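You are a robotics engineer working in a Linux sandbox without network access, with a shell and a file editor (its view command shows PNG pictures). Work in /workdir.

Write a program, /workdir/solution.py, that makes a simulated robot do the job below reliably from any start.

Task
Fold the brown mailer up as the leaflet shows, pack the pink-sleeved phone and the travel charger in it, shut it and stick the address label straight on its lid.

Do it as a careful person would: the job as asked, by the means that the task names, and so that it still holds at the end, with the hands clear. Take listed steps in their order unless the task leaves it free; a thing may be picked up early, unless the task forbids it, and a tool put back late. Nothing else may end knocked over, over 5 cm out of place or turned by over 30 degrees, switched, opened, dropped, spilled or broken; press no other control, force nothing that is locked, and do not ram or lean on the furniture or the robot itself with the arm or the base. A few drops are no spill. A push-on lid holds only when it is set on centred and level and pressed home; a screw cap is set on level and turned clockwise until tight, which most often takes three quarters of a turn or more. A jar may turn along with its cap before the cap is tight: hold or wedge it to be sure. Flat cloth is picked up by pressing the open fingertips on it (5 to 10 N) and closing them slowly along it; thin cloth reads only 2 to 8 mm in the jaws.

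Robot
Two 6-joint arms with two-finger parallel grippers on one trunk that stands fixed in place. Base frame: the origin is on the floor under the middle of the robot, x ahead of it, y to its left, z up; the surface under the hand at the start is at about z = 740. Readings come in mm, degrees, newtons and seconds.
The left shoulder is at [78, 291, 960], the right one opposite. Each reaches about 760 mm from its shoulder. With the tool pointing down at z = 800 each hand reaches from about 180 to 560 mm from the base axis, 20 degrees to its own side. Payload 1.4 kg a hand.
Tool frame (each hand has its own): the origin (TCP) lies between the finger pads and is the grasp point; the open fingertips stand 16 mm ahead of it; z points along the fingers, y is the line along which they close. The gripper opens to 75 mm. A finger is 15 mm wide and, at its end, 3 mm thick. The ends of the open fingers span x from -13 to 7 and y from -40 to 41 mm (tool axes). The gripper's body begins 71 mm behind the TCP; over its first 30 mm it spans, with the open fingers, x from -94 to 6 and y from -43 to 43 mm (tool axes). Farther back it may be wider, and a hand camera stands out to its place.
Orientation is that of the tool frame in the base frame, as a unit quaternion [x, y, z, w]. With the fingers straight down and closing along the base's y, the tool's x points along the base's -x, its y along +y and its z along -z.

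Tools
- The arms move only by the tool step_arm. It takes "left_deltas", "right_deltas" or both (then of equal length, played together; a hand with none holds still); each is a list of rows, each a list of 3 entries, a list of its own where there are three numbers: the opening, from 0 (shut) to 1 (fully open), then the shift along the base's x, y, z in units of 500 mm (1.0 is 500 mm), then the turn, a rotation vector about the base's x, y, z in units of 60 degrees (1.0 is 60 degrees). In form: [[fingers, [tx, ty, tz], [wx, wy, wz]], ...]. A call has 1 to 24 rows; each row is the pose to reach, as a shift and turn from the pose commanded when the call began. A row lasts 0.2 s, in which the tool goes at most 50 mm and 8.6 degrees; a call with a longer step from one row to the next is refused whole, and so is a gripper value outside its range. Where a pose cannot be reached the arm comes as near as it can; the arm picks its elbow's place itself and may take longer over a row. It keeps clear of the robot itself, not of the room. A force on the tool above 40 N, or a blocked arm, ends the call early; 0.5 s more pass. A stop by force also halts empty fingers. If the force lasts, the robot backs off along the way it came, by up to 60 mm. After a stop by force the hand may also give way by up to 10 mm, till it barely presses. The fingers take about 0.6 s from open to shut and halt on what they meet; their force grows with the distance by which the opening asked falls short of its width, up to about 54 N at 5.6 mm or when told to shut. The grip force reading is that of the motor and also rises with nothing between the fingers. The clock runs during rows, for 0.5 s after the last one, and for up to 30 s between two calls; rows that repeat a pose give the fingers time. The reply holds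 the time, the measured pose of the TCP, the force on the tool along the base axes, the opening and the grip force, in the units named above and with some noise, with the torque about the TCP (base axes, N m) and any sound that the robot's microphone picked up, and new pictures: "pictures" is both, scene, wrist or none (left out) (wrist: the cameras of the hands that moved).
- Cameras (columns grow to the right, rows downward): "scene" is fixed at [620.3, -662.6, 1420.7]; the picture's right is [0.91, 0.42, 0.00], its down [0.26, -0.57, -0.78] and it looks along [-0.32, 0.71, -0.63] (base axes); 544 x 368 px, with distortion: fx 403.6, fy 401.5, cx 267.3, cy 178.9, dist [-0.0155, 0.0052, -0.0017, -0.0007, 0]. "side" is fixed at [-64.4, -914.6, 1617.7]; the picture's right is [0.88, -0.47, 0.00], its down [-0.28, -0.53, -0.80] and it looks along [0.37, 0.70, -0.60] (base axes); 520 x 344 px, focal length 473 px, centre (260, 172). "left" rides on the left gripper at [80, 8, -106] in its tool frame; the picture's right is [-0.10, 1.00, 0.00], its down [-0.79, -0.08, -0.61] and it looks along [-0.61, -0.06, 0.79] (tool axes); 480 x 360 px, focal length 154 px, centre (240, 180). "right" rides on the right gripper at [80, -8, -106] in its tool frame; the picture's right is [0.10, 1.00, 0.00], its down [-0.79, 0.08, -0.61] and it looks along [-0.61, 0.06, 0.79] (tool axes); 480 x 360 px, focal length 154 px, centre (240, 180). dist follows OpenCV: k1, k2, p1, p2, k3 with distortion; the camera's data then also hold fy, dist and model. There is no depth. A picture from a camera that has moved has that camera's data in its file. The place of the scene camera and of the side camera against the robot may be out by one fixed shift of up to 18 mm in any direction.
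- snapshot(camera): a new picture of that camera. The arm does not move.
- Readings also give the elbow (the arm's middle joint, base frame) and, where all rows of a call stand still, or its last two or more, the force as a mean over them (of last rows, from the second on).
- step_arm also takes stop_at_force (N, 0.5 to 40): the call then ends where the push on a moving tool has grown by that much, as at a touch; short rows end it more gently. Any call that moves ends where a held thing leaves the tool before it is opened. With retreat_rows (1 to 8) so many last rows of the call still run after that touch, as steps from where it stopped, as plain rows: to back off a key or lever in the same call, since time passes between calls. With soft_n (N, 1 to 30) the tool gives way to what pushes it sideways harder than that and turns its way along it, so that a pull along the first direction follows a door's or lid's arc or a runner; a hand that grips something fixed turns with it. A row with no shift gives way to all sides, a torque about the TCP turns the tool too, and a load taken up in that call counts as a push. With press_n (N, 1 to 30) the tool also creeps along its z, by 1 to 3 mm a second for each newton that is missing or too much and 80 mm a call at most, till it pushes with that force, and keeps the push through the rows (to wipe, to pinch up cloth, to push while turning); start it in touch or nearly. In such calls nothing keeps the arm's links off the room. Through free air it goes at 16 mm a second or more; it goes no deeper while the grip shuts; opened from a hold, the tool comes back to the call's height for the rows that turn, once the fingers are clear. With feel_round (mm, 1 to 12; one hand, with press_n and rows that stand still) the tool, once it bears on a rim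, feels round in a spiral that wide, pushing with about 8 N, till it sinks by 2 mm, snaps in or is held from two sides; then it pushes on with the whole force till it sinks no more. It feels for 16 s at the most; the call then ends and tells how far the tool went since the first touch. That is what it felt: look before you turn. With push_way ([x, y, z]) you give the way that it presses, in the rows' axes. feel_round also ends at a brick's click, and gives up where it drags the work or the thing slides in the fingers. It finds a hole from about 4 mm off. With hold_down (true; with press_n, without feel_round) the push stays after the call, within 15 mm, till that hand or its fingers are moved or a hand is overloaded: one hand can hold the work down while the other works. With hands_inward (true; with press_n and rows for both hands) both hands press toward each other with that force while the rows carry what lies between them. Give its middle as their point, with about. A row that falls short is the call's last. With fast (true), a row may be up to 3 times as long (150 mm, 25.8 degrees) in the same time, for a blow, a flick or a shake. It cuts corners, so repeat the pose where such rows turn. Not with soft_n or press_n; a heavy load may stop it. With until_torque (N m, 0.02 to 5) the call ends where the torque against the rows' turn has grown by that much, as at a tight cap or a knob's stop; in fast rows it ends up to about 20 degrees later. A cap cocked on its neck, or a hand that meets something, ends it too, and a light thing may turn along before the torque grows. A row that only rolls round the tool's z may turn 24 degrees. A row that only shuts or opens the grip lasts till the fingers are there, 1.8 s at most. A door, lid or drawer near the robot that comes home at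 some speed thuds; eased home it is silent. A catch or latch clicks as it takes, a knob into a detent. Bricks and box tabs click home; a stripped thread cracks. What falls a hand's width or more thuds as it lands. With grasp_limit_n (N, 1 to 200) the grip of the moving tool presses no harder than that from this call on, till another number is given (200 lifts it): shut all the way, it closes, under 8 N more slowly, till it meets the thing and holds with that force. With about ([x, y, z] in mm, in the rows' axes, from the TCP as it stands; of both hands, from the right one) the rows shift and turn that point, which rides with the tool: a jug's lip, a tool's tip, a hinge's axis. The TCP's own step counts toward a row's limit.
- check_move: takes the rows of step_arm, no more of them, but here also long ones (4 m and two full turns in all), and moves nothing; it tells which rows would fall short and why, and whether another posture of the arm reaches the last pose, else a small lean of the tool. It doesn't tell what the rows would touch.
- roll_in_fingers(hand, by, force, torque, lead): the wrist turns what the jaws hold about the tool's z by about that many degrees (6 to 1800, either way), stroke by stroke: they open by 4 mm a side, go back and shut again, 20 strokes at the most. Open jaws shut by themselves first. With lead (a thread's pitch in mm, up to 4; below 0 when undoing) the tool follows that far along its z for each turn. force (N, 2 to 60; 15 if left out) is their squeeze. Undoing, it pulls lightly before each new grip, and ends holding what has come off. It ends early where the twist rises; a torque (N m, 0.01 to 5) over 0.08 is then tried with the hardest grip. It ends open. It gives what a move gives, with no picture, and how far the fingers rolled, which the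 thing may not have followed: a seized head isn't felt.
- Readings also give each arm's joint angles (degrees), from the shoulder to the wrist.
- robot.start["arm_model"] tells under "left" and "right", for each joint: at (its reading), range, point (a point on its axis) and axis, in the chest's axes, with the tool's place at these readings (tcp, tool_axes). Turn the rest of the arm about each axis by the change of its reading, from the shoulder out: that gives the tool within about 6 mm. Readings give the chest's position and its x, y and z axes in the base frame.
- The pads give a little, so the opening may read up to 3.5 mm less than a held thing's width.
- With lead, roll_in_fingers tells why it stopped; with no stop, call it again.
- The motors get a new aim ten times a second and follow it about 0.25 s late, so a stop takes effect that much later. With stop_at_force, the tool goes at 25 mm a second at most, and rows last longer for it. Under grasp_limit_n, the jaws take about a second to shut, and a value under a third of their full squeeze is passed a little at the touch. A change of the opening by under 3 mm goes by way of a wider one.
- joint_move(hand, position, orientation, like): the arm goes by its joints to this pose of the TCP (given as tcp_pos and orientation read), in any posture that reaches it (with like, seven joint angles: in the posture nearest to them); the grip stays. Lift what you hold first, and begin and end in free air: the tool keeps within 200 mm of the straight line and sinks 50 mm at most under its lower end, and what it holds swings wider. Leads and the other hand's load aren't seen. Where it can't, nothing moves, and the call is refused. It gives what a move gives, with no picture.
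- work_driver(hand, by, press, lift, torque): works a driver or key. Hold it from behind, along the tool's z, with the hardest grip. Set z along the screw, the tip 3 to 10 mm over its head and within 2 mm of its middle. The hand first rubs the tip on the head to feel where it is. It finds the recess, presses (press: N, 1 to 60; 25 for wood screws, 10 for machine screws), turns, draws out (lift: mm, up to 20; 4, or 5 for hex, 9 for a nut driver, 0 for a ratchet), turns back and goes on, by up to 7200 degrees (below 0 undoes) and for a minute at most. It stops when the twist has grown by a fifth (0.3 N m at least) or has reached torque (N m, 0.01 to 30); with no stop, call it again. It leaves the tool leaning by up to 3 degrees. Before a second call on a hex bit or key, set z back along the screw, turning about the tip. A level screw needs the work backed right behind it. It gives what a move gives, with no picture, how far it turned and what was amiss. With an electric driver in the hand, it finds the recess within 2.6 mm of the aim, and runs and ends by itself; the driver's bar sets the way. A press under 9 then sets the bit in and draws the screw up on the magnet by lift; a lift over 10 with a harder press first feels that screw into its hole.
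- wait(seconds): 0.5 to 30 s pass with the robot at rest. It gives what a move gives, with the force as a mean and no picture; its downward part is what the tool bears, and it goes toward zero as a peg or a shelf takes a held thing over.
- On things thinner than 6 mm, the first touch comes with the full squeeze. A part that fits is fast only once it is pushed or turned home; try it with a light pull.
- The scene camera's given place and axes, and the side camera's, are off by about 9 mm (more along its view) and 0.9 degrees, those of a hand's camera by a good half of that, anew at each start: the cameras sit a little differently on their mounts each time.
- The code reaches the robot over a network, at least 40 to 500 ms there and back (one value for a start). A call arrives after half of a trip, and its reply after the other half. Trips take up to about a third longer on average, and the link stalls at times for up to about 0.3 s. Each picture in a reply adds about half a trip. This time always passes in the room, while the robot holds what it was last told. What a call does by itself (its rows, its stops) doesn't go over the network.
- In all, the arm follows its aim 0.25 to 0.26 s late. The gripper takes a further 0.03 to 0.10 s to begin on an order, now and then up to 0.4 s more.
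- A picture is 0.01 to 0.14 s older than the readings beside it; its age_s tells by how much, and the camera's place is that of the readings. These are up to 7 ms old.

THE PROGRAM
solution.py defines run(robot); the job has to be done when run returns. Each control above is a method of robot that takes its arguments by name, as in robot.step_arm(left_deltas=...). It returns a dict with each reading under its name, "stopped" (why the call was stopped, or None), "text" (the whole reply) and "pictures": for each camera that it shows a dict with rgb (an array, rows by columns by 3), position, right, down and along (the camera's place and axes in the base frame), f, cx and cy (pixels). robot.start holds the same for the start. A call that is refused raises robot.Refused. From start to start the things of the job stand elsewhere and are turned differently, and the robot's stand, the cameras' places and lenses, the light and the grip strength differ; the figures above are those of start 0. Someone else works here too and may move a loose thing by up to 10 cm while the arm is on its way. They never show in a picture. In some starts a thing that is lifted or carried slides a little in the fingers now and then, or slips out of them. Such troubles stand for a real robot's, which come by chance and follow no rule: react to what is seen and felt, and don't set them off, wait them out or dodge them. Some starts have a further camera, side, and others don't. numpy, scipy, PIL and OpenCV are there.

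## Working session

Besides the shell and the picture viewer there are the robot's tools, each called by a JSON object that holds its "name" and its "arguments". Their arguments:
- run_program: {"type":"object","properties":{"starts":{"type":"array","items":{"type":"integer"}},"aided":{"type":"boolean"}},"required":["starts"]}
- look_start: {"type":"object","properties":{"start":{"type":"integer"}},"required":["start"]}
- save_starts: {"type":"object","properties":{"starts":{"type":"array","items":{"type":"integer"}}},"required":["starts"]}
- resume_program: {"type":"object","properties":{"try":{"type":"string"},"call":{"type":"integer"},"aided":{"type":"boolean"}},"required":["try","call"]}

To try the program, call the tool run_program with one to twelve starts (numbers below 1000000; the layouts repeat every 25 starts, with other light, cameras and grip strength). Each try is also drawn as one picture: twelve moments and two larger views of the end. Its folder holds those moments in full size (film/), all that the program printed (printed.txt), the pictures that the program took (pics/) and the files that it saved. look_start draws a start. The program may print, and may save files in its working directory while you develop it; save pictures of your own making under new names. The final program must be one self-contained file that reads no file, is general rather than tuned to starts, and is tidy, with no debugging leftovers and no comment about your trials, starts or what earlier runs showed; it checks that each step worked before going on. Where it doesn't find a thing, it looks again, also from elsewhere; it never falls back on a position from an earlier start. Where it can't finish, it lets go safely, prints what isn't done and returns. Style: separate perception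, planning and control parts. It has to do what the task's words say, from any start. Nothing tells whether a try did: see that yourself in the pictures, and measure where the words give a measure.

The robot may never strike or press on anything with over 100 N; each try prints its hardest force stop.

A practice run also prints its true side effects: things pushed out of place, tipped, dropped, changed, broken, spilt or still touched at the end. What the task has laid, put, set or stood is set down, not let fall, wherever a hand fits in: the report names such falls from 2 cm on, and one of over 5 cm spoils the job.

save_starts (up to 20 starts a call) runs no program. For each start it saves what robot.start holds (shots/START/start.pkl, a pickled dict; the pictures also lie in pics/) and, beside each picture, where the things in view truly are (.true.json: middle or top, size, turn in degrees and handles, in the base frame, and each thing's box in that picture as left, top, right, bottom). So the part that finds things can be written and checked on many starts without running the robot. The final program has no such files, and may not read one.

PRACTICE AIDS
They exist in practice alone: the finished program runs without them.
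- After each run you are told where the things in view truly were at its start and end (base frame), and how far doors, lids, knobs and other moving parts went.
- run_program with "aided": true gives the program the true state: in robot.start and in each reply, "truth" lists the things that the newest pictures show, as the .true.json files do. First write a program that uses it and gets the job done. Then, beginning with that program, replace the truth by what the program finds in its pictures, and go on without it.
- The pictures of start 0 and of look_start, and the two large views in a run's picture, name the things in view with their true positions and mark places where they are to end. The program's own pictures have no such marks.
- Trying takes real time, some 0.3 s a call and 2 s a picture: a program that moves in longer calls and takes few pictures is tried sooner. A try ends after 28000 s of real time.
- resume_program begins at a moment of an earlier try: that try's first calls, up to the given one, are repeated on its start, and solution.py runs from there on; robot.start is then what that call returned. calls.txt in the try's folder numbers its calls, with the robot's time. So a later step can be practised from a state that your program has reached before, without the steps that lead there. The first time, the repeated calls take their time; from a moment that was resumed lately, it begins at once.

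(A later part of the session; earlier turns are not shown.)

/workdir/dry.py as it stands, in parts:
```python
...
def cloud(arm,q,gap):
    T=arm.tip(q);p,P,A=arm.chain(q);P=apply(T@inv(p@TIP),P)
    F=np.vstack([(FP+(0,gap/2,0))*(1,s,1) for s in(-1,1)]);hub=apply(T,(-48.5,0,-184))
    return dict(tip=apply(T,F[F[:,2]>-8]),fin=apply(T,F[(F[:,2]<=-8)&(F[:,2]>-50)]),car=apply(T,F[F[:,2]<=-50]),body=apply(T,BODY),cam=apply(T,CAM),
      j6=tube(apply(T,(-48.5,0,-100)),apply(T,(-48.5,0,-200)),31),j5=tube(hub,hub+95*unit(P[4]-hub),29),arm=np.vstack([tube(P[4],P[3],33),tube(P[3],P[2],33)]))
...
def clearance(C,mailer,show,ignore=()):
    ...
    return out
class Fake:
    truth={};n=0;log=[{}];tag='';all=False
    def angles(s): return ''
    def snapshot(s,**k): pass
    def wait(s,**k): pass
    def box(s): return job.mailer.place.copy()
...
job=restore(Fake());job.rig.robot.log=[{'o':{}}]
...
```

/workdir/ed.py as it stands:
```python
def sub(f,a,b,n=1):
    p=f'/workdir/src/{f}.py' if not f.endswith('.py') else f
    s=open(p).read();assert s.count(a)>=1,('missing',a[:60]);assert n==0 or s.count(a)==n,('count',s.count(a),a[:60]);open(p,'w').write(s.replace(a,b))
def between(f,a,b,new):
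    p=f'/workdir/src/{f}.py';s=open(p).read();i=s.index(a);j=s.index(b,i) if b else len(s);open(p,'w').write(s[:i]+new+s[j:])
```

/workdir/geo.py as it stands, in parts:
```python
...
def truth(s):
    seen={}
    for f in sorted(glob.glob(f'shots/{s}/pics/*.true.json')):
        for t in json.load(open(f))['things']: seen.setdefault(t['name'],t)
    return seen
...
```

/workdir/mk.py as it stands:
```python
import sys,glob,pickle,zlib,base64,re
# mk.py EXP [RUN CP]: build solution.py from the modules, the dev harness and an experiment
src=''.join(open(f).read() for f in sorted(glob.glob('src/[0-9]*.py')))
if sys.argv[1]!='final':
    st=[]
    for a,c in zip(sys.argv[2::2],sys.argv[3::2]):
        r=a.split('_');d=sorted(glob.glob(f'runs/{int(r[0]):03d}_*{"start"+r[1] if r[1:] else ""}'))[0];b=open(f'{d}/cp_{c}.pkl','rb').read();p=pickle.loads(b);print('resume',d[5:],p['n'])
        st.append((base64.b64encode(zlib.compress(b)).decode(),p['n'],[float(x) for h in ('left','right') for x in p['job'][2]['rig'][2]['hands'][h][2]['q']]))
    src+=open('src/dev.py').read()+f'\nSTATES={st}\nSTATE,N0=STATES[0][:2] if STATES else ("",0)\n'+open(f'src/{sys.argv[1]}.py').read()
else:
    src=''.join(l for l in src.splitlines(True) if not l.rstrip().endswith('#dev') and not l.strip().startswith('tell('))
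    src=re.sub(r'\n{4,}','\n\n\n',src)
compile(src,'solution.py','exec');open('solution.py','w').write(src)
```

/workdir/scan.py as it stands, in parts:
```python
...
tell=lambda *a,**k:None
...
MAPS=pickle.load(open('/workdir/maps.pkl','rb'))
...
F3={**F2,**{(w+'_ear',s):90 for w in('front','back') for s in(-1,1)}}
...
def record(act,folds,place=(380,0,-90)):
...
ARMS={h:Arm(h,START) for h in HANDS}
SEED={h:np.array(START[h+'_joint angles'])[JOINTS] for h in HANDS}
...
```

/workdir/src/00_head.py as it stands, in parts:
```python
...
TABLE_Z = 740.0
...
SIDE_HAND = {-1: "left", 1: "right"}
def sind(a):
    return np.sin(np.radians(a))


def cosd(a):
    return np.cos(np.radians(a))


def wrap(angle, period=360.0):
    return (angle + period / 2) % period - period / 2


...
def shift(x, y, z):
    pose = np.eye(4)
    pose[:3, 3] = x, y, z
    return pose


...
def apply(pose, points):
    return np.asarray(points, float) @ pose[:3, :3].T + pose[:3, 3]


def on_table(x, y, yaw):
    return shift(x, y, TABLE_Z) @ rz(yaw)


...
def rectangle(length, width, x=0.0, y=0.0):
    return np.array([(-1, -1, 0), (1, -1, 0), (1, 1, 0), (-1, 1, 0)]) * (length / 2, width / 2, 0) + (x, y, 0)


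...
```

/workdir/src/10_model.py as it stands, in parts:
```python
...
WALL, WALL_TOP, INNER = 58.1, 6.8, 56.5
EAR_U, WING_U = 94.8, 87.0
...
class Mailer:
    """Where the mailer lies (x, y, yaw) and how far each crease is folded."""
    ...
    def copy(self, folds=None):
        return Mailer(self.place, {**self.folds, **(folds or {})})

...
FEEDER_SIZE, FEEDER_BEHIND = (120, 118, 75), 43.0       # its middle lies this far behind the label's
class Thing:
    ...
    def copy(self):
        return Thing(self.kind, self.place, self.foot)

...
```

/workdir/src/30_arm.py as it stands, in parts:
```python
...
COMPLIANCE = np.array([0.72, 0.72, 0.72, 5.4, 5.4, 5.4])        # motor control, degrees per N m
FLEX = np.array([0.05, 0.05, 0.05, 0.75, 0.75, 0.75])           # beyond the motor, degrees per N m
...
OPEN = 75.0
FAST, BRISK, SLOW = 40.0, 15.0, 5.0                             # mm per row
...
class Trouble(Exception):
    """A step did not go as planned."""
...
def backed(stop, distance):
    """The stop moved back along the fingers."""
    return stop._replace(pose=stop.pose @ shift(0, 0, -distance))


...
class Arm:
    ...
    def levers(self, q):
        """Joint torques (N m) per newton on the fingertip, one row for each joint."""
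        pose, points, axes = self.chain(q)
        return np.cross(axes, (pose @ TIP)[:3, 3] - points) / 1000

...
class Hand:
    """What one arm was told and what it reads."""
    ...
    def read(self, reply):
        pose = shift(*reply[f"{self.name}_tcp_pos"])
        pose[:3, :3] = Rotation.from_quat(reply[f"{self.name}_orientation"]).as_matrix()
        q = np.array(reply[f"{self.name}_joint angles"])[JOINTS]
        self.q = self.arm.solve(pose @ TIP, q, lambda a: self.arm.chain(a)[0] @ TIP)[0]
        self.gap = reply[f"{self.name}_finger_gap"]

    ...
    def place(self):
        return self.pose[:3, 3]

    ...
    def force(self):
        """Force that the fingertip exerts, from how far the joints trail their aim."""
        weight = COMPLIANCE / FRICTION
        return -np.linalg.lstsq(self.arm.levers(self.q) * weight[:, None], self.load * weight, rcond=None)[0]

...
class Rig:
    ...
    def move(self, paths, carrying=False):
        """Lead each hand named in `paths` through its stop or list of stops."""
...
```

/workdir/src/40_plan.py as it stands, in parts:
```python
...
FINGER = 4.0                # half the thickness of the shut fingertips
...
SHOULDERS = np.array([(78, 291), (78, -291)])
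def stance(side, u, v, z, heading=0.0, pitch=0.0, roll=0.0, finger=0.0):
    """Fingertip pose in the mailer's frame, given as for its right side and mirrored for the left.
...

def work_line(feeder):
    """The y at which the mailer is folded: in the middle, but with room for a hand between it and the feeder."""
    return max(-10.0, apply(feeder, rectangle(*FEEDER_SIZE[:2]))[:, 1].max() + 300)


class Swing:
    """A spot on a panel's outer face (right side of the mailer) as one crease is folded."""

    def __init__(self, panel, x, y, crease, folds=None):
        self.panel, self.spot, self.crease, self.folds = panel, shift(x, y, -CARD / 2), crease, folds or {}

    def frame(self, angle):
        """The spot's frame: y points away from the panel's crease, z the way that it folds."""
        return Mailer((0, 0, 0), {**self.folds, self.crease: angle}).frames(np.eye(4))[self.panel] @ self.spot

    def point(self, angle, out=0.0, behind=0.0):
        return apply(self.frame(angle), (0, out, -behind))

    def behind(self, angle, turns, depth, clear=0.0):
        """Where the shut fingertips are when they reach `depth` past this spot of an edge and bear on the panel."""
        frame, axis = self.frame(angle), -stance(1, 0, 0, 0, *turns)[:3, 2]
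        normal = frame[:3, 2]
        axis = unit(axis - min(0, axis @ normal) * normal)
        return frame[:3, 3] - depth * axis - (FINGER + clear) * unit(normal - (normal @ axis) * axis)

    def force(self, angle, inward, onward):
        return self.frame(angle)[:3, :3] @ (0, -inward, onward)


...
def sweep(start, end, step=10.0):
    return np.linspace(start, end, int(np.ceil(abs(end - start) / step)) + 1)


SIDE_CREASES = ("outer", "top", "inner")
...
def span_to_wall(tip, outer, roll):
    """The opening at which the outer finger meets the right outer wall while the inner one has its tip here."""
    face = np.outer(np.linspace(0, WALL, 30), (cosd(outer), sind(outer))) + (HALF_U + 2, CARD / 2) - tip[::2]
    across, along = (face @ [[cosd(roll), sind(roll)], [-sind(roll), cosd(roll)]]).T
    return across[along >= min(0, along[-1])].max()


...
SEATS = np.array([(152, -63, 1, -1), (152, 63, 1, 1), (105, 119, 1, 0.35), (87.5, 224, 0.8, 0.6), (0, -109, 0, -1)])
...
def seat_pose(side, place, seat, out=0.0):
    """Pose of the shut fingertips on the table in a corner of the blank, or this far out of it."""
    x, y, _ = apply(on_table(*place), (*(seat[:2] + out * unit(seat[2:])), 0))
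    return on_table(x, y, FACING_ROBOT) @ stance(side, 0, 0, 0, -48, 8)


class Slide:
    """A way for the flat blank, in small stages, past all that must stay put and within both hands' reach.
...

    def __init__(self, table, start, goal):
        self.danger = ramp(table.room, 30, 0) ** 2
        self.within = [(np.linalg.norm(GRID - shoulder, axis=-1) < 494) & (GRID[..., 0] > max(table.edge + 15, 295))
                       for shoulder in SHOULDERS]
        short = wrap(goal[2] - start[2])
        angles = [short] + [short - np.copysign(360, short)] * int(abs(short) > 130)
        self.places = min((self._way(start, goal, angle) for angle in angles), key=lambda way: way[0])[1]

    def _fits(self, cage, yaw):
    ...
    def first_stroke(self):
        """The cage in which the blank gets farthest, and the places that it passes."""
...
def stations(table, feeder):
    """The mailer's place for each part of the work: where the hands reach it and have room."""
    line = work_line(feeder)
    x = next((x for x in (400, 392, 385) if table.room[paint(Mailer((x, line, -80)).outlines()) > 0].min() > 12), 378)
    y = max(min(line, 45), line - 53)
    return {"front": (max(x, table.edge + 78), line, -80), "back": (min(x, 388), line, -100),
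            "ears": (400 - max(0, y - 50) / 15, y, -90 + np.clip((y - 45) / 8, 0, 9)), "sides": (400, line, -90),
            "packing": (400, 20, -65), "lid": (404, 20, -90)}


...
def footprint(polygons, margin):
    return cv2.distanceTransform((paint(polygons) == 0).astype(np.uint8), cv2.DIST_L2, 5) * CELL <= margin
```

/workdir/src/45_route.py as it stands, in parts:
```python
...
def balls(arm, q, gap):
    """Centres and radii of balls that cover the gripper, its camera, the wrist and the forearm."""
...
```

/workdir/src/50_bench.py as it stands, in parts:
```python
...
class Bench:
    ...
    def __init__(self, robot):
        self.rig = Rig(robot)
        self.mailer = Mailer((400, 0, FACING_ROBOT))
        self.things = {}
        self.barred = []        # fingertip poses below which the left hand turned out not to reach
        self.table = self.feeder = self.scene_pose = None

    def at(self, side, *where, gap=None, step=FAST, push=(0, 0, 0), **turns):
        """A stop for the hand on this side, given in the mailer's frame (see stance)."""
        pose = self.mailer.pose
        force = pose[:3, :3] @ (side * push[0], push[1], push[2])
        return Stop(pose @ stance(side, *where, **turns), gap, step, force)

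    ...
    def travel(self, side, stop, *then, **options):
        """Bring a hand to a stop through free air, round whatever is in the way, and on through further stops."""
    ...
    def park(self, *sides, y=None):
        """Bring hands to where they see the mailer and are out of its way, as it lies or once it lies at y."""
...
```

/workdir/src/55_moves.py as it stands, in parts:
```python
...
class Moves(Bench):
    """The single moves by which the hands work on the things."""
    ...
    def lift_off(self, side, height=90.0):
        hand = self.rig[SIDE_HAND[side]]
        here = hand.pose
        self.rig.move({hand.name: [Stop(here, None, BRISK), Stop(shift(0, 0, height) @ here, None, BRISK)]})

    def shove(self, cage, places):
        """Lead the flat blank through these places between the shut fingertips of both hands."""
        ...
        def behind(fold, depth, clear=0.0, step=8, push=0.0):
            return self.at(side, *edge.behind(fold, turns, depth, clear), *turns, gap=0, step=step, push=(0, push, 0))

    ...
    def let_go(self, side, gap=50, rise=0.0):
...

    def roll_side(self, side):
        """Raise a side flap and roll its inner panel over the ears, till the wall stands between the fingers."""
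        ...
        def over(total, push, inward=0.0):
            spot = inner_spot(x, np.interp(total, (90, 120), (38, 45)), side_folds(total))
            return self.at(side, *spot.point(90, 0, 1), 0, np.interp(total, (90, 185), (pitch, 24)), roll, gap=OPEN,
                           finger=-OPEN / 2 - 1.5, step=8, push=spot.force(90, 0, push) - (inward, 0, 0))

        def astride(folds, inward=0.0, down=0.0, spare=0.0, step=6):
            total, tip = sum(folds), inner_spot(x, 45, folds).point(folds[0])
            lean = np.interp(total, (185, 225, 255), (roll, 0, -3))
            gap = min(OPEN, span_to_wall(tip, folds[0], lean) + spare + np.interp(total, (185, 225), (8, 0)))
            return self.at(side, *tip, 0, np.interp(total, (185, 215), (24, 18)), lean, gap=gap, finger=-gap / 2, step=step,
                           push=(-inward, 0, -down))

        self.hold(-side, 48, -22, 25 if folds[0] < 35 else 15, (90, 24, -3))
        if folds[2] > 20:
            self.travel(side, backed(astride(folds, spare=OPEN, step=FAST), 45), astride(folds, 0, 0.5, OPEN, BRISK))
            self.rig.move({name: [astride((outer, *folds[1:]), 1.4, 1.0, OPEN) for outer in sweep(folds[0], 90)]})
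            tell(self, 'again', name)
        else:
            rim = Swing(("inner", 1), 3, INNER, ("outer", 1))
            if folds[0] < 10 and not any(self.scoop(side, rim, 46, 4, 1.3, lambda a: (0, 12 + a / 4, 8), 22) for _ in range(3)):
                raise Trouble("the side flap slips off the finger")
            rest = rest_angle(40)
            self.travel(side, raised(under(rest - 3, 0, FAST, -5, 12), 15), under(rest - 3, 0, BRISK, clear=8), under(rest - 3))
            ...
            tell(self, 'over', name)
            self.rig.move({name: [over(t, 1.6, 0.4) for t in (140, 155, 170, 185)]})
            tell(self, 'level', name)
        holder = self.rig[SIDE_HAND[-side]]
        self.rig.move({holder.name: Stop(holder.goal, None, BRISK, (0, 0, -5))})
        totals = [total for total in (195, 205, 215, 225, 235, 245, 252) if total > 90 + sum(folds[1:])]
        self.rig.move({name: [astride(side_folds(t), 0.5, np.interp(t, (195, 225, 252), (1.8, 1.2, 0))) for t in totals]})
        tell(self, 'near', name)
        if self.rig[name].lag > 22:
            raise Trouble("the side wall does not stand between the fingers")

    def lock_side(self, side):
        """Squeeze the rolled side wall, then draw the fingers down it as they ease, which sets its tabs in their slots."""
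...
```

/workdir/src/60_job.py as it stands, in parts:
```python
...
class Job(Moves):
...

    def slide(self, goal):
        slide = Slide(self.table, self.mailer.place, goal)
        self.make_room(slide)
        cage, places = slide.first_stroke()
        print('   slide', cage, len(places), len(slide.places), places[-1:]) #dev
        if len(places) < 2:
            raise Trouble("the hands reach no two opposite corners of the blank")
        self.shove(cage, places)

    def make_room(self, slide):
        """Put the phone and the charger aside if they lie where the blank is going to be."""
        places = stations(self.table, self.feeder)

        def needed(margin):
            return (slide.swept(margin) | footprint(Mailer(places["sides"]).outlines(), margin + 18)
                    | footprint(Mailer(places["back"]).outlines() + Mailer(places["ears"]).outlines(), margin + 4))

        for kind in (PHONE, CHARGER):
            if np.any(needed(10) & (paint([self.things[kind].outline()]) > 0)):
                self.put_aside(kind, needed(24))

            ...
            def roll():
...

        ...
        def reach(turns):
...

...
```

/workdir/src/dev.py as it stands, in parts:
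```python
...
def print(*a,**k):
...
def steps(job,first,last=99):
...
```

```bash
cd /workdir; cat > t53.py <<'E'
exec(open('scan.py').read())
src=open('dry.py').read();exec(src[src.index('LV='):src.index('class Fake')])
Hand.lag=property(lambda s:0)
Moves.scoop=lambda *a:True
for side in (1,-1):
  S=record(lambda j:(j.roll_side(side),j.lock_side(side)),F3);W=[s for s in S[SIDE_HAND[side]]][5:]
  A,Bm=ARMS[SIDE_HAND[side]],ARMS[SIDE_HAND[-side]]
  QS={}
  for y in (-10,50,110,170):
    B=on_table(400,y,-90);q=SEED[SIDE_HAND[side]];QS[y]=[]
    for P,F,g,fn in W:
        q,_=A.reach(B@P,q);QS[y].append((q,g))
  for hold in [(48,-22,(90,24,-3)),(48,-22,(90,30,-3)),(48,-22,(105,24,-3)),(48,-22,(75,24,-3)),(48,-22,(90,24,-12)),(48,-10,(90,24,6)),(48,-30,(90,24,-3)),(56,-22,(90,24,-3)),(56,-22,(105,22,-3)),(56,-22,(75,22,-3))]:
    out=''
    for y in QS:
        B=on_table(400,y,-90);P=B@stance(-side,hold[0],hold[1],3,*hold[2]);q,miss=Bm.reach(P,SEED[SIDE_HAND[-side]]);best=(99,)
        m=99
        for f in (25,5):
            aim=q+(COMPLIANCE+FLEX)*(Bm.levers(q)@(0,0,-f));m=min(m,np.minimum(aim-Bm.limits[0],Bm.limits[1]-aim).min())
        c,r=balls(Bm,q,0)
        for k,(qq,g) in enumerate(QS[y]):
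            c2,r2=balls(A,qq,g);D=np.linalg.norm(c[:,None]-c2,axis=-1)-r[:,None]-r2;i=np.unravel_index(D.argmin(),D.shape)
            if D.min()<best[0]: best=(round(D.min()),k,int(i[0]),int(i[1]))
        out+=f' {best} m{m:.0f}'
        if y==50: cl=clearance(cloud(Bm,q,0),Mailer((400,y,-90),{**F3,**{(c_,-side):90 for c_ in SIDE_CREASES}}),14)
    print(side,hold,out,' '.join(f'{k}:{v:.0f}' for k,v in cl.items()))
E
python3 t53.py
```

```text
1 (48, -22, (90, 24, -3))  (13, 6, 27, 27) m61 (14, 6, 7, 12) m53 (14, 6, 7, 12) m47 (14, 6, 7, 12) m40 car/front:11 j5/tuck:8 car/front_earL:13 car/topL:10 car/innerL:9
1 (48, -22, (90, 30, -3))  (25, 6, 15, 13) m56 (25, 6, 15, 13) m49 (25, 6, 15, 13) m45 (25, 6, 15, 13) m37 car/front:10 body/front:13 j5/tuck:7 car/front_earL:7 car/outerL:8 car/topL:3 body/topL:12 fin/innerL:14 car/innerL:2 body/innerL:13
1 (48, -22, (105, 24, -3))  (16, 6, 15, 12) m52 (16, 6, 15, 12) m44 (16, 6, 15, 12) m34 (16, 6, 15, 12) m23 car/front:13 j5/lid:9 j5/tuck:0 car/front_earL:8 car/outerL:10 car/topL:5 car/innerL:4
1 (48, -22, (75, 24, -3))  (9, 6, 27, 27) m58 (9, 6, 27, 27) m50 (13, 6, 7, 13) m44 (13, 6, 7, 13) m41 car/front:4 car/outerL:12 car/topL:6 car/innerL:6
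1 (48, -22, (90, 24, -12))  (13, 6, 7, 12) m52 (12, 6, 27, 27) m43 (13, 6, 7, 12) m37 (13, 6, 7, 12) m34 fin/front:12 car/front:0 body/front:13 car/front_earL:13 car/topL:10 car/innerL:10
1 (48, -10, (90, 24, 6))  (14, 6, 7, 13) m54 (14, 6, 7, 13) m53 (14, 6, 7, 13) m44 (14, 6, 7, 13) m34 j5/lid:1 j5/tuck:0 arm/tuck:0 car/topL:10 car/innerL:9
1 (48, -30, (90, 24, -3))  (12, 6, 27, 27) m59 (13, 6, 27, 27) m51 (14, 6, 7, 12) m45 (14, 6, 7, 12) m40 fin/front:12 car/front:3 car/front_earL:13 car/topL:10 car/innerL:9
1 (56, -22, (90, 24, -3))  (21, 6, 27, 27) m60 (22, 6, 7, 12) m52 (22, 6, 7, 12) m47 (22, 6, 7, 12) m38 car/front:11 j5/tuck:8 fin/front_earL:14 car/front_earL:6 car/outerL:8 car/topL:3 fin/innerL:10 car/innerL:2
1 (56, -22, (105, 22, -3))  (18, 6, 27, 27) m52 (20, 6, 15, 12) m43 (20, 6, 15, 12) m34 (20, 6, 15, 12) m23 car/front:13 j5/lid:10 j5/tuck:0 fin/front_earL:12 car/front_earL:3 car/outerL:5 car/topL:1 fin/innerL:9 car/innerL:0
1 (56, -22, (75, 22, -3))  (10, 6, 27, 27) m59 (11, 6, 27, 27) m50 (16, 6, 27, 27) m45 (18, 6, 7, 13) m42 car/front:4 fin/front_earL:13 car/front_earL:10 car/outerL:7 car/topL:2 fin/innerL:9 car/innerL:0
-1 (48, -22, (90, 24, -3))  (13, 6, 27, 27) m58 (14, 6, 15, 4) m62 (14, 6, 15, 4) m56 (14, 6, 15, 4) m48 car/front:11 car/front_earR:13 car/topR:10 car/innerR:9
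-1 (48, -22, (90, 30, -3))  (25, 6, 7, 5) m53 (25, 6, 7, 5) m62 (25, 6, 7, 5) m62 (25, 6, 7, 5) m55 car/front:10 body/front:13 car/front_earR:7 car/outerR:8 car/topR:3 body/topR:12 fin/innerR:14 car/innerR:2 body/innerR:13
-1 (48, -22, (105, 24, -3))  (16, 6, 7, 4) m49 (16, 6, 7, 4) m56 (16, 6, 7, 4) m51 (16, 6, 7, 4) m43 car/front:13 j5/tuck:6 car/front_earR:8 car/outerR:10 car/topR:5 car/innerR:4
-1 (48, -22, (75, 24, -3))  (8, 6, 27, 27) m55 (11, 6, 27, 27) m65 (13, 6, 15, 5) m59 (13, 6, 15, 5) m51 car/front:4 car/outerR:12 car/topR:6 car/innerR:6
-1 (48, -22, (90, 24, -12))  (13, 6, 15, 4) m48 (13, 6, 15, 4) m59 (13, 6, 15, 4) m64 (13, 6, 15, 4) m56 fin/front:12 car/front:0 body/front:13 car/front_earR:13 car/topR:10 car/innerR:9
-1 (48, -10, (90, 24, 6))  (14, 6, 15, 5) m55 (14, 6, 15, 5) m51 (14, 6, 15, 5) m46 (14, 6, 15, 5) m36 j5/lid:6 j5/tuck:0 arm/tuck:5 car/topR:10 car/innerR:9
-1 (48, -30, (90, 24, -3))  (12, 6, 27, 27) m56 (14, 6, 15, 4) m63 (14, 6, 15, 4) m57 (14, 6, 15, 4) m49 fin/front:12 car/front:3 car/front_earR:13 car/topR:10 car/innerR:9
-1 (56, -22, (90, 24, -3))  (22, 6, 27, 27) m57 (22, 6, 15, 4) m62 (22, 6, 15, 4) m57 (22, 6, 15, 4) m49 car/front:11 fin/front_earR:14 car/front_earR:6 car/outerR:8 car/topR:3 fin/innerR:10 car/innerR:2
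-1 (56, -22, (105, 22, -3))  (19, 6, 27, 27) m49 (19, 6, 27, 27) m56 (20, 6, 7, 4) m51 (20, 6, 7, 4) m43 car/front:13 j5/tuck:8 fin/front_earR:12 car/front_earR:3 car/outerR:5 car/topR:1 fin/innerR:9 car/innerR:0
-1 (56, -22, (75, 22, -3))  (10, 6, 27, 27) m56 (13, 6, 27, 27) m64 (18, 6, 15, 5) m58 (18, 6, 15, 5) m50 car/front:4 fin/front_earR:13 car/front_earR:10 car/outerR:7 car/topR:2 fin/innerR:9 car/innerR:0
```

```bash
cd /workdir; rm -rf src_bak6; cp -r src src_bak6; cat > /tmp/e.py <<'E'
from ed import *
between('40_plan','def work_line','class Swing','''def work_line(feeder, room=300, ahead=np.inf):
    """The y at which the mailer is folded: in the middle, but with room for a hand between it and the feeder.

    Only that part of the feeder counts which is less than `ahead` from the robot.
    """
    corners = apply(feeder, rectangle(*FEEDER_SIZE[:2]))
    rim = np.linspace(corners, np.roll(corners, 1, axis=0)).reshape(-1, 3)
    return np.max(rim[rim[:, 0] < ahead, 1] + room, initial=-10)


''')
sub('40_plan','''            "ears": (400 - max(0, y - 50) / 15, y, -90 + np.clip((y - 45) / 8, 0, 9)), "sides": (400, line, -90),
            "packing"''','''            "ears": (400 - max(0, y - 50) / 15, y, -90 + np.clip((y - 45) / 8, 0, 9)),
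            "sides": (400, max(line, work_line(feeder, 322, 430)), -90), "packing"''')
sub('40_plan','''    def __init__(self, table, start, goal):''','''    def __init__(self, table, start, goal, feeder=None):''')
sub('40_plan','''                       for shoulder in SHOULDERS]
''','''                       for shoulder in SHOULDERS]
        if feeder is not None:
            corners, heel = apply(feeder, rectangle(*FEEDER_SIZE[:2])), 95 * seat_pose(1, start, SEATS[0])[:3, 0]
            self.within[1] &= ~footprint([corners + share * heel for share in (0, 0.5, 1)], 14)
''')
between('60_job','    def slide(self, goal)','    def make_room','''    def slide(self, goal):
        """Move the flat blank toward a place, if possible without a hand over the feeder."""
        for feeder in (self.feeder, None):
            slide = Slide(self.table, self.mailer.place, goal, feeder)
            cage, places = slide.first_stroke()
            print('   slide', cage, len(places), len(slide.places), places[-1:]) #dev
            if len(places) > 1:
                self.make_room(slide)
                return self.shove(cage, places)
        raise Trouble("the hands reach no two opposite corners of the blank")

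''')
sub('55_moves','''            return self.at(side, *spot.point(90, 0, 1), 0, np.interp(total, (90, 185), (pitch, 24)), roll, gap=OPEN,
                           finger=-OPEN / 2 - 1.5, step=8, push=spot.force(90, 0, push) - (inward, 0, 0))
''','''            leans = np.interp(total, (90, 185), (pitch, 24)), np.interp(total, (140, 185), (roll, roll + 3))
            return self.at(side, *spot.point(90, 0, 1), 0, *leans, gap=OPEN, finger=-OPEN / 2 - 1.5, step=8,
                           push=spot.force(90, 0, push) - (inward, 0, 0))

        def behind_outer(fold, push=0.0, step=8, clear=0.0):
            crest, gap = Swing(("outer", 1), x, WALL, ("outer", 1)), np.interp(fold, (55, 90), (OPEN, 52))
            return self.at(side, *crest.behind(fold, turns, 18, clear - FINGER), *turns, gap=gap, finger=gap / 2, step=step,
                           push=crest.force(fold, 0, push))
''')
sub('55_moves','def astride(folds, inward=0.0, down=0.0, spare=0.0, step=6):','def astride(folds, inward, down):')
sub('55_moves','(roll, 0, -3))','(roll + 3, 0, -3))')
sub('55_moves','span_to_wall(tip, folds[0], lean) + spare + np','span_to_wall(tip, folds[0], lean) + np')
sub('55_moves','''lean, gap=gap, finger=-gap / 2, step=step,
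                           push=(-inward''','''lean, gap=gap, finger=-gap / 2, step=6,
                           push=(-inward''')
sub('55_moves','(90, 24, -3))','(90, 27, -3))')
between('55_moves','            self.travel(side, backed(astride(folds','        else:\n            rim','''            first = max(25, folds[0] - 6)
            self.travel(side, backed(behind_outer(first, 0, FAST, 4), 45), behind_outer(first, 0, BRISK, 4))
            self.rig.move({name: [behind_outer(a, np.interp(a, (50, 90), (1.2, 2.6))) for a in sweep(first + 6, 90)]})
            tell(self, 'again', name)
            if self.rig[name].lag > 14:
                raise Trouble("the side wall does not come up")
            self.rig.move({name: astride((90, *folds[1:]), 1.6, 0.8)})
            tell(self, 'astride', name)
''')
sub('55_moves','if self.rig[name].lag > 22:','if self.rig[name].lag > 22 or self.rig[name].gap > 42:')
E
python3 /tmp/e.py; cat > src/x36.py <<'E'
def experiment(job,r):
    done=[];seed=int(r.start['left_tcp_pos'][0])
    def lock(self,side):
        name=SIDE_HAND[side]
        def pinch(gap, z, step=SLOW): return self.at(side, EAR_U, -18, z, 0, 19, -1, gap=gap, step=step)
        def tab():
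            o,p,q=[r.truth.get(f'brown mailer {name} {n}',{}).get('now',0) for n in ('outer wall','wall top','inner wall')]
            return 98.2+58.1*cosd(o)+6.8*cosd(o+p)+59*cosd(o+p+q),1.5+58.1*sind(o)+6.8*sind(o+p)+59*sind(o+p+q)
        self.rig.heard='';out=[]
        def note(t): out.append('%s:%.1f/%.2f/%.2f/z%.0f'%(t,self.rig[name].gap,*tab(),self.rig[name].place[2]-TABLE_Z))
        self.rig.move({name: [pinch(14, 24, 8)] + [pinch(4, 24)] * 2})
        if not done and seed%3==0:
            done.append(1);print('SPOILT');self.let_go(side,60,70)
        else:
            self.rig.move({name: [pinch(14, 24)]*2+[pinch(14, 10)]});note('w')
            tight=[(4,g) for g in (7.5,8.1,8.7,9.3,9.9,10.5)];wide=[(14,g) for g in (10.5,9.9,9.3,8.7,8.1,7.5)]
            for a,g in (tight+wide if (side+seed)%4<2 else wide+tight)*2:
                self.rig.move({name: [pinch(a, 10)]*3+[pinch(g,10)]*4});note('%d>%.1f'%(a,g))
                if tab()[1]<2.3: break
            self.rig.move({name: [pinch(22, 10)] * 3});note('open')
            print('LOCK',name,' '.join(out),self.rig.heard.count('click'))
            self.let_go(side, 26, 70)
        self.mailer.folds.update({(c,side):90 for c in SIDE_CREASES});self.park(side);self.lift_off(-side)
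    Moves.lock_side=lock
    steps(job,0,4)
E
cat > t54.py <<'E'
exec(open('scan.py').read())
for k in range(25):
    e,room,b,th=MAPS[k];T=object.__new__(Table);T.edge,T.room=e,np.array(room,np.float32);F=on_table(*th['label'])@shift(0,FEEDER_BEHIND,0)
    ST=stations(T,F);goal=np.array(ST['front'],float);s=''
    for fd in (None,F):
        p=np.array(b,float);n=[]
        for i in range(8):
            W=Slide(T,p,goal,fd);cage,pl=W.first_stroke();n.append(len(pl))
            if len(pl)<2: break
            p=pl[-1].copy();p[2]=wrap(p[2])
            if len(pl)==len(W.places): n.append('ok');break
        s+=str(n)
    print(k,s,'%.0f'%ST['sides'][1],end=' | ')
E
python3 t54.py
```

```text
0 [7, 3, 8, 5, 'ok'][7, 3, 8, 5, 'ok'] 64 | 1 [12, 'ok'][12, 'ok'] -10 | 2 [5, 'ok'][5, 'ok'] 35 | 3 [3, 'ok'][3, 'ok'] 51 | 4 [7, 6, 2, 3, 'ok'][7, 6, 2, 3, 'ok'] -10 | 5 [4, 'ok'][4, 'ok'] 110 | 6 [4, 9, 2, 'ok'][4, 9, 2, 'ok'] -10 | 7 [8, 5, 'ok'][8, 5, 'ok'] 132 | 8 [5, 'ok'][2, 5, 'ok'] 33 | 9 [5, 'ok'][5, 'ok'] 66 | 10 [5, 5, 'ok'][5, 5, 'ok'] -10 | 11 [8, 'ok'][8, 'ok'] 170 | 12 [8, 10, 2, 'ok'][8, 10, 2, 'ok'] -10 | 13 [6, 'ok'][6, 'ok'] 96 | 14 [7, 'ok'][7, 'ok'] -10 | 15 [7, 'ok'][7, 'ok'] 108 | 16 [5, 8, 5, 'ok'][5, 8, 5, 'ok'] 60 | 17 [3, 'ok'][3, 'ok'] 109 | 18 [6, 'ok'][6, 'ok'] -10 | 19 [5, 5, 'ok'][5, 5, 'ok'] 28 | 20 [5, 'ok'][5, 'ok'] -10 | 21 [10, 'ok'][10, 'ok'] -10 | 22 [7, 6, 5, 'ok'][7, 6, 5, 'ok'] 32 | 23 [5, 'ok'][5, 'ok'] 95 | 24 [5, 3, 'ok'][5, 3, 'ok'] 7 | 
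```

```bash
cd /workdir; cat > src/x37.py <<'E'
def experiment(job,r):
    Hand.lag=property(lambda s:0)
    for side in (1,-1):
        job.mailer.folds.update({(c,side):a for c,a in zip(SIDE_CREASES,(52,46,64))})
        job.ignore=[c+'LR'[side>0] for c in SIDE_CREASES]
        job.roll_side(side);job.lock_side(side)
E
python3 mk.py x37 77_8 3 && python3 dry.py -c10 | cut -c1-200; python3 mk.py x36
```

```text
resume 077_start8 226
   travel:1308 l 27 j5/tuck:2@26 car/front:2@26 car/front_earL:8@26
   roll_side:1773 r 6 fin/front_earR:7@5
   roll_side:1777 r 3 car/wingR:5@2 fin/front_earR:8@0
   roll_side:1792 l 1 j5/tuck:0@0 car/front:9@0
   roll_side:1794 r 9 fin/front_earR:3@5 car/wingR:5@0 car/front:7@8 car/front_earR:8@8 car/lid:8@6 fin/front:9@8 j5/tuck:10@6
   lock_side:1808 r 4 fin/front_earR:0@2 car/lid:3@1 car/wingR:3@1 j5/tuck:6@1 fin/back_earR:9@2
   lock_side:1810 r 21 fin/front_earR:0@0 car/front_earR:1@0 fin/back_earR:2@10 car/lid:4@20 car/wingR:4@20 j5/tuck:4@20 car/front:8@20
   lock_side:1812 r 2 car/lid:4@0 car/wingR:4@0 j5/tuck:4@0 fin/front_earR:7@0 car/front:8@0 fin/back_earR:8@0 car/front_earR:8@0
   lock_side:1816 r 2 car/lid:1@0 car/wingR:1@0 j5/tuck:3@0 fin/front_earR:7@0 fin/back_earR:8@0 body/lid:9@0 body/wingR:9@0
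   lock_side:1808 r 3 fin/front_earR:0@1 car/lid:1@0 car/wingR:1@1 j5/tuck:5@0 fin/back_earR:8@1 body/lid:9@0 body/wingR:9@0
   lock_side:1810 r 21 fin/front_earR:0@0 car/front_earR:1@0 fin/back_earR:2@10 car/lid:4@20 car/wingR:4@20 j5/tuck:4@20 car/front:8@20
   lock_side:1812 r 2 car/lid:4@0 car/wingR:4@0 j5/tuck:4@0 fin/front_earR:7@0 car/front:8@0 fin/back_earR:8@0 car/front_earR:8@0
   lock_side:1816 r 2 car/lid:1@0 car/wingR:1@0 j5/tuck:3@0 fin/front_earR:7@0 fin/back_earR:8@0 body/lid:9@0 body/wingR:9@0
   let_go:1738 r 9 car/lid:1@1 car/wingR:1@0 car/tuck:4@7 j5/tuck:5@0 fin/front_earR:8@0 body/lid:9@0 body/wingR:9@0
   lift_off:1472 l 7 j5/tuck:0@0 car/front:9@0
   travel:1308 r 25 body/OTHER:1@16 car/OTHER:1@17 car/front:3@24 car/innerR:3@24 car/topR:4@24 body/tuck:6@10 j5/tuck:7@24
   roll_side:1773 l 6 fin/front_earL:7@5
   roll_side:1777 l 3 car/wingL:4@2 fin/front_earL:8@0
   roll_side:1792 r 1 j5/tuck:6@0 car/front:8@0
   roll_side:1794 l 9 fin/front_earL:3@5 car/wingL:5@0 j5/tuck:5@8 car/front_earL:7@8 car/front:8@8 car/lid:8@3 fin/front:9@7
   lock_side:1808 l 4 fin/front_earL:0@2 j5/tuck:3@1 car/lid:4@1 car/wingL:4@1 fin/back_earL:9@2
   lock_side:1810 l 21 fin/front_earL:0@0 j5/tuck:1@20 car/front_earL:1@0 fin/back_earL:2@11 car/lid:4@20 car/wingL:4@20 car/front:8@20
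   lock_side:1812 l 2 j5/tuck:1@0 car/lid:4@0 car/wingL:4@0 car/front:8@0 fin/back_earL:8@0 fin/front_earL:8@0 car/front_earL:9@0
   lock_side:1816 l 2 j5/tuck:0@0 car/lid:0@0 car/wingL:1@0 fin/front_earL:7@0 body/lid:9@0 body/wingL:9@0 fin/back_earL:9@0
   lock_side:1808 l 3 fin/front_earL:0@1 j5/tuck:1@0 car/lid:1@0 car/wingL:1@1 fin/back_earL:7@1 body/lid:9@0 body/wingL:9@0
   lock_side:1810 l 21 fin/front_earL:0@0 j5/tuck:1@20 car/front_earL:1@0 fin/back_earL:2@11 car/lid:4@20 car/wingL:4@20 car/front:8@20
   lock_side:1812 l 2 j5/tuck:1@0 car/lid:4@0 car/wingL:4@0 car/front:8@0 fin/back_earL:8@0 fin/front_earL:8@0 car/front_earL:9@0
   lock_side:1816 l 2 j5/tuck:0@0 car/lid:0@0 car/wingL:1@0 fin/front_earL:7@0 body/lid:9@0 body/wingL:9@0 fin/back_earL:9@0
   let_go:1738 l 9 j5/tuck:1@0 car/lid:1@1 car/wingL:1@0 car/tuck:4@7 fin/front_earL:8@0 body/lid:9@0 body/wingL:9@0
   travel:1308 l 7 car/tuck:7@0
   lift_off:1472 r 7 j5/tuck:6@0 car/front:8@0
dry ok
```

{"name": "run_program", "arguments": {"starts": [10,17,19,8,16,21,23,24,0,11,22,20], "aided": true}}

```text
start 10: the program ran to its end; ended at 929 s after 396 calls; force stops 0; side effects: none; picture: runs/078_start10/film.png
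truly, at the start (base frame, mm): brown mailer middle [480.0, -20.0, 741.0], turned -150.0 degrees; pink-sleeved phone middle [393.0, 413.0, 748.0], turned -150.0 degrees; brown mailer inside top [482.0, -23.0, 743.0], turned -150.0 degrees; travel charger middle [509.0, 222.0, 749.0], turned -32.0 degrees; address label middle [356.0, -456.0, 815.0], turned -62.0 degrees; brown mailer right inner wall middle [315.0, -117.0, 741.0], turned to 0.0 degrees (shut 90.0, open 0.0); brown mailer right wall top middle [343.0, -101.0, 741.0], turned to 0.0 degrees (shut 90.0, open 0.0); brown mailer right front ear middle [334.0, -8.0, 741.0], turned to -0.0 degrees (shut 90.0, open 0.0); brown mailer right outer wall middle [370.0, -84.0, 741.0], turned to -0.0 degrees (shut 90.0, open 0.0); brown mailer front wall middle [437.0, 54.0, 741.0], turned to 0.0 degrees (shut 90.0, open 0.0); brown mailer right back ear middle [420.0, -153.0, 741.0], turned to 0.0 degrees (shut 90.0, open 0.0); brown mailer left front ear middle [541.0, 113.0, 741.0], turned to -0.0 degrees (shut 90.0, open 0.0); brown mailer right lid wing middle [473.0, -222.0, 741.0], turned to 0.0 degrees (shut 90.0, open 0.0); brown mailer back wall middle [524.0, -94.0, 741.0], turned to -0.0 degrees (shut 90.0, open 0.0); brown mailer lid middle [566.0, -166.0, 741.0], turned to -0.0 degrees (shut 90.0, open 0.0); brown mailer left outer wall middle [590.0, 45.0, 741.0], turned to -0.0 degrees (shut 90.0, open 0.0)
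truly, at the end (base frame, mm): brown mailer middle [400.0, -2.0, 741.0], turned -90.0 degrees; pink-sleeved phone middle [393.0, 413.0, 748.0], turned -150.0 degrees; brown mailer inside top [404.0, -2.0, 743.0], turned -90.0 degrees; travel charger middle [422.0, 319.0, 749.0], turned 60.0 degrees; address label middle [356.0, -456.0, 815.0], turned -62.0 degrees; brown mailer right wall top middle [400.0, -98.0, 800.0], turned to 84.2 degrees (shut 90.0, open 0.0); brown mailer right lid wing middle [468.0, -111.0, 855.0], turned to -0.6 degrees (shut 90.0, open 0.0); brown mailer right inner wall middle [400.0, -94.0, 772.0], turned to 95.1 degrees (shut 90.0, open 0.0); brown mailer right outer wall middle [400.0, -101.0, 771.0], turned to 89.5 degrees (shut 90.0, open 0.0); brown mailer right front ear middle [365.0, -98.0, 772.0], turned to 89.4 degrees (shut 90.0, open 0.0); brown mailer right back ear middle [434.0, -97.0, 771.0], turned to 89.4 degrees (shut 90.0, open 0.0); brown mailer lid middle [467.0, -2.0, 854.0], turned to 0.1 degrees (shut 90.0, open 0.0); brown mailer front wall middle [340.0, -2.0, 770.0], turned to 84.3 degrees (shut 90.0, open 0.0); brown mailer tuck flap middle [474.0, -2.0, 934.0], turned to 1.0 degrees (shut 90.0, open 0.0); brown mailer back wall middle [459.0, -2.0, 771.0], turned to 84.3 degrees (shut 90.0, open 0.0); brown mailer left lid wing middle [467.0, 106.0, 855.0], turned to 0.4 degrees (shut 90.0, open 0.0)
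truly, parts that move: brown mailer right inner wall turns from 90 (shut) to 0 (open) degrees: 0 at the start, 0 to 111.9 on the way, 95.1 at the end; brown mailer right wall top turns from 90 (shut) to 0 (open) degrees: 0 at the start, 0 to 90.6 on the way, 84.2 at the end; brown mailer right front ear turns from 90 (shut) to 0 (open) degrees: -0 at the start, -40.7 to 172 on the way, 89.4 at the end; brown mailer right outer wall turns from 90 (shut) to 0 (open) degrees: -0 at the start, -2.7 to 90.5 on the way, 89.5 at the end; brown mailer front wall turns from 90 (shut) to 0 (open) degrees: 0 at the start, 0 to 150.1 on the way, 84.3 at the end; brown mailer right back ear turns from 90 (shut) to 0 (open) degrees: 0 at the start, -24 to 172 on the way, 89.4 at the end; brown mailer left front ear turns from 90 (shut) to 0 (open) degrees: -0 at the start, -40.4 to 171.5 on the way, 89.4 at the end; brown mailer right lid wing turns from 90 (shut) to 0 (open) degrees: 0 at the start, -9.1 to 14.9 on the way, -0.6 at the end
calls 396 real 1056

start 17: the program ran to its end; ended at 819 s after 353 calls; force stops 0; side effects: none; picture: runs/078_start17/film.png
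truly, at the start (base frame, mm): brown mailer middle [378.0, 92.0, 741.0], turned -89.0 degrees; pink-sleeved phone middle [335.0, 391.0, 748.0], turned 88.0 degrees; brown mailer inside top [382.0, 92.0, 743.0], turned -89.0 degrees; travel charger middle [476.0, 354.0, 749.0], turned 65.0 degrees; address label middle [330.0, -287.0, 815.0], turned -82.0 degrees; brown mailer right front ear middle [296.0, -29.0, 741.0], turned to -0.0 degrees (shut 90.0, open 0.0); brown mailer right wall top middle [381.0, -68.0, 741.0], turned to 0.0 degrees (shut 90.0, open 0.0); brown mailer right outer wall middle [380.0, -35.0, 741.0], turned to -0.0 degrees (shut 90.0, open 0.0); brown mailer right inner wall middle [381.0, -100.0, 741.0], turned to 0.0 degrees (shut 90.0, open 0.0); brown mailer front wall middle [293.0, 91.0, 741.0], turned to -0.0 degrees (shut 90.0, open 0.0); brown mailer left front ear middle [292.0, 210.0, 741.0], turned to -0.0 degrees (shut 90.0, open 0.0); brown mailer left inner wall middle [375.0, 284.0, 741.0], turned to 0.0 degrees (shut 90.0, open 0.0); brown mailer right back ear middle [464.0, -26.0, 741.0], turned to 0.0 degrees (shut 90.0, open 0.0); brown mailer left wall top middle [375.0, 252.0, 741.0], turned to 0.0 degrees (shut 90.0, open 0.0); brown mailer left outer wall middle [376.0, 220.0, 741.0], turned to -0.0 degrees (shut 90.0, open 0.0); label feeder middle [372.0, -280.0, 777.0], turned -82.0 degrees
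truly, at the end (base frame, mm): brown mailer middle [388.0, 107.0, 741.0], turned -89.0 degrees; pink-sleeved phone middle [363.0, 452.0, 749.0], turned -135.0 degrees; brown mailer inside top [392.0, 107.0, 743.0], turned -89.0 degrees; travel charger middle [449.0, 410.0, 749.0], turned 46.0 degrees; address label middle [330.0, -287.0, 815.0], turned -82.0 degrees; brown mailer right wall top middle [389.0, 11.0, 800.0], turned to 83.4 degrees (shut 90.0, open 0.0); brown mailer right lid wing middle [455.0, -1.0, 855.0], turned to 0.1 degrees (shut 90.0, open 0.0); brown mailer right inner wall middle [389.0, 15.0, 772.0], turned to 95.8 degrees (shut 90.0, open 0.0); brown mailer right outer wall middle [389.0, 8.0, 771.0], turned to 89.5 degrees (shut 90.0, open 0.0); brown mailer right back ear middle [423.0, 12.0, 771.0], turned to 89.4 degrees (shut 90.0, open 0.0); brown mailer lid middle [454.0, 107.0, 854.0], turned to 0.3 degrees (shut 90.0, open 0.0); brown mailer front wall middle [329.0, 106.0, 770.0], turned to 84.9 degrees (shut 90.0, open 0.0); brown mailer tuck flap middle [460.0, 107.0, 934.0], turned to 0.5 degrees (shut 90.0, open 0.0); brown mailer back wall middle [447.0, 107.0, 771.0], turned to 84.9 degrees (shut 90.0, open 0.0); brown mailer left lid wing middle [453.0, 216.0, 855.0], turned to 0.4 degrees (shut 90.0, open 0.0); brown mailer left wall top middle [387.0, 202.0, 800.0], turned to 83.3 degrees (shut 90.0, open 0.0)
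truly, parts that move: brown mailer right front ear turns from 90 (shut) to 0 (open) degrees: -0 at the start, -44.2 to 172 on the way, 89.4 at the end; brown mailer right wall top turns from 90 (shut) to 0 (open) degrees: 0 at the start, 0 to 92.4 on the way, 83.4 at the end; brown mailer right outer wall turns from 90 (shut) to 0 (open) degrees: -0 at the start, -3.7 to 90.6 on the way, 89.5 at the end; brown mailer right inner wall turns from 90 (shut) to 0 (open) degrees: 0 at the start, 0 to 111.7 on the way, 95.8 at the end; brown mailer front wall turns from 90 (shut) to 0 (open) degrees: -0 at the start, -0 to 151.5 on the way, 84.9 at the end; brown mailer left front ear turns from 90 (shut) to 0 (open) degrees: -0 at the start, -43.8 to 172 on the way, 89.4 at the end; brown mailer left inner wall turns from 90 (shut) to 0 (open) degrees: 0 at the start, 0 to 111.2 on the way, 95.9 at the end; brown mailer right back ear turns from 90 (shut) to 0 (open) degrees: 0 at the start, -24 to 172 on the way, 89.4 at the end
calls 353 real 942

start 19: the program ran to its end; ended at 812 s after 363 calls; force stops 0; side effects: none; picture: runs/078_start19/film.png
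truly, at the start (base frame, mm): brown mailer middle [480.0, 66.0, 741.0], turned -152.0 degrees; pink-sleeved phone middle [331.0, 246.0, 748.0], turned 101.0 degrees; brown mailer inside top [482.0, 62.0, 743.0], turned -152.0 degrees; travel charger middle [452.0, 325.0, 749.0], turned 29.0 degrees; address label middle [294.0, -356.0, 815.0], turned -89.0 degrees; brown mailer right inner wall middle [310.0, -23.0, 741.0], turned to 0.0 degrees (shut 90.0, open 0.0); brown mailer right front ear middle [335.0, 85.0, 741.0], turned to -0.0 degrees (shut 90.0, open 0.0); brown mailer right wall top middle [338.0, -9.0, 741.0], turned to 0.0 degrees (shut 90.0, open 0.0); brown mailer right outer wall middle [367.0, 7.0, 741.0], turned to -0.0 degrees (shut 90.0, open 0.0); brown mailer front wall middle [440.0, 141.0, 741.0], turned to 0.0 degrees (shut 90.0, open 0.0); brown mailer right back ear middle [413.0, -64.0, 741.0], turned to 0.0 degrees (shut 90.0, open 0.0); brown mailer right lid wing middle [463.0, -135.0, 741.0], turned to 0.0 degrees (shut 90.0, open 0.0); brown mailer left front ear middle [547.0, 196.0, 741.0], turned to -0.0 degrees (shut 90.0, open 0.0); brown mailer back wall middle [520.0, -10.0, 741.0], turned to -0.0 degrees (shut 90.0, open 0.0); label feeder middle [337.0, -355.0, 777.0], turned -89.0 degrees; brown mailer lid middle [559.0, -84.0, 741.0], turned to -0.0 degrees (shut 90.0, open 0.0)
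truly, at the end (base frame, mm): brown mailer middle [396.0, 28.0, 741.0], turned -90.0 degrees; pink-sleeved phone middle [395.0, 395.0, 749.0], turned -134.0 degrees; brown mailer inside top [400.0, 28.0, 743.0], turned -90.0 degrees; travel charger middle [452.0, 325.0, 749.0], turned 29.0 degrees; address label middle [294.0, -356.0, 815.0], turned -89.0 degrees; brown mailer right wall top middle [396.0, -67.0, 800.0], turned to 83.2 degrees (shut 90.0, open 0.0); brown mailer right lid wing middle [464.0, -80.0, 855.0], turned to -4.6 degrees (shut 90.0, open 0.0); brown mailer right inner wall middle [396.0, -63.0, 772.0], turned to 96.0 degrees (shut 90.0, open 0.0); brown mailer right outer wall middle [396.0, -70.0, 771.0], turned to 89.5 degrees (shut 90.0, open 0.0); brown mailer right back ear middle [430.0, -67.0, 771.0], turned to 89.4 degrees (shut 90.0, open 0.0); brown mailer lid middle [462.0, 28.0, 854.0], turned to 0.4 degrees (shut 90.0, open 0.0); brown mailer tuck flap middle [468.0, 28.0, 934.0], turned to 0.5 degrees (shut 90.0, open 0.0); brown mailer front wall middle [337.0, 28.0, 770.0], turned to 85.6 degrees (shut 90.0, open 0.0); brown mailer back wall middle [455.0, 28.0, 771.0], turned to 85.0 degrees (shut 90.0, open 0.0); brown mailer left lid wing middle [462.0, 136.0, 855.0], turned to 0.5 degrees (shut 90.0, open 0.0); brown mailer left wall top middle [396.0, 123.0, 800.0], turned to 83.3 degrees (shut 90.0, open 0.0)
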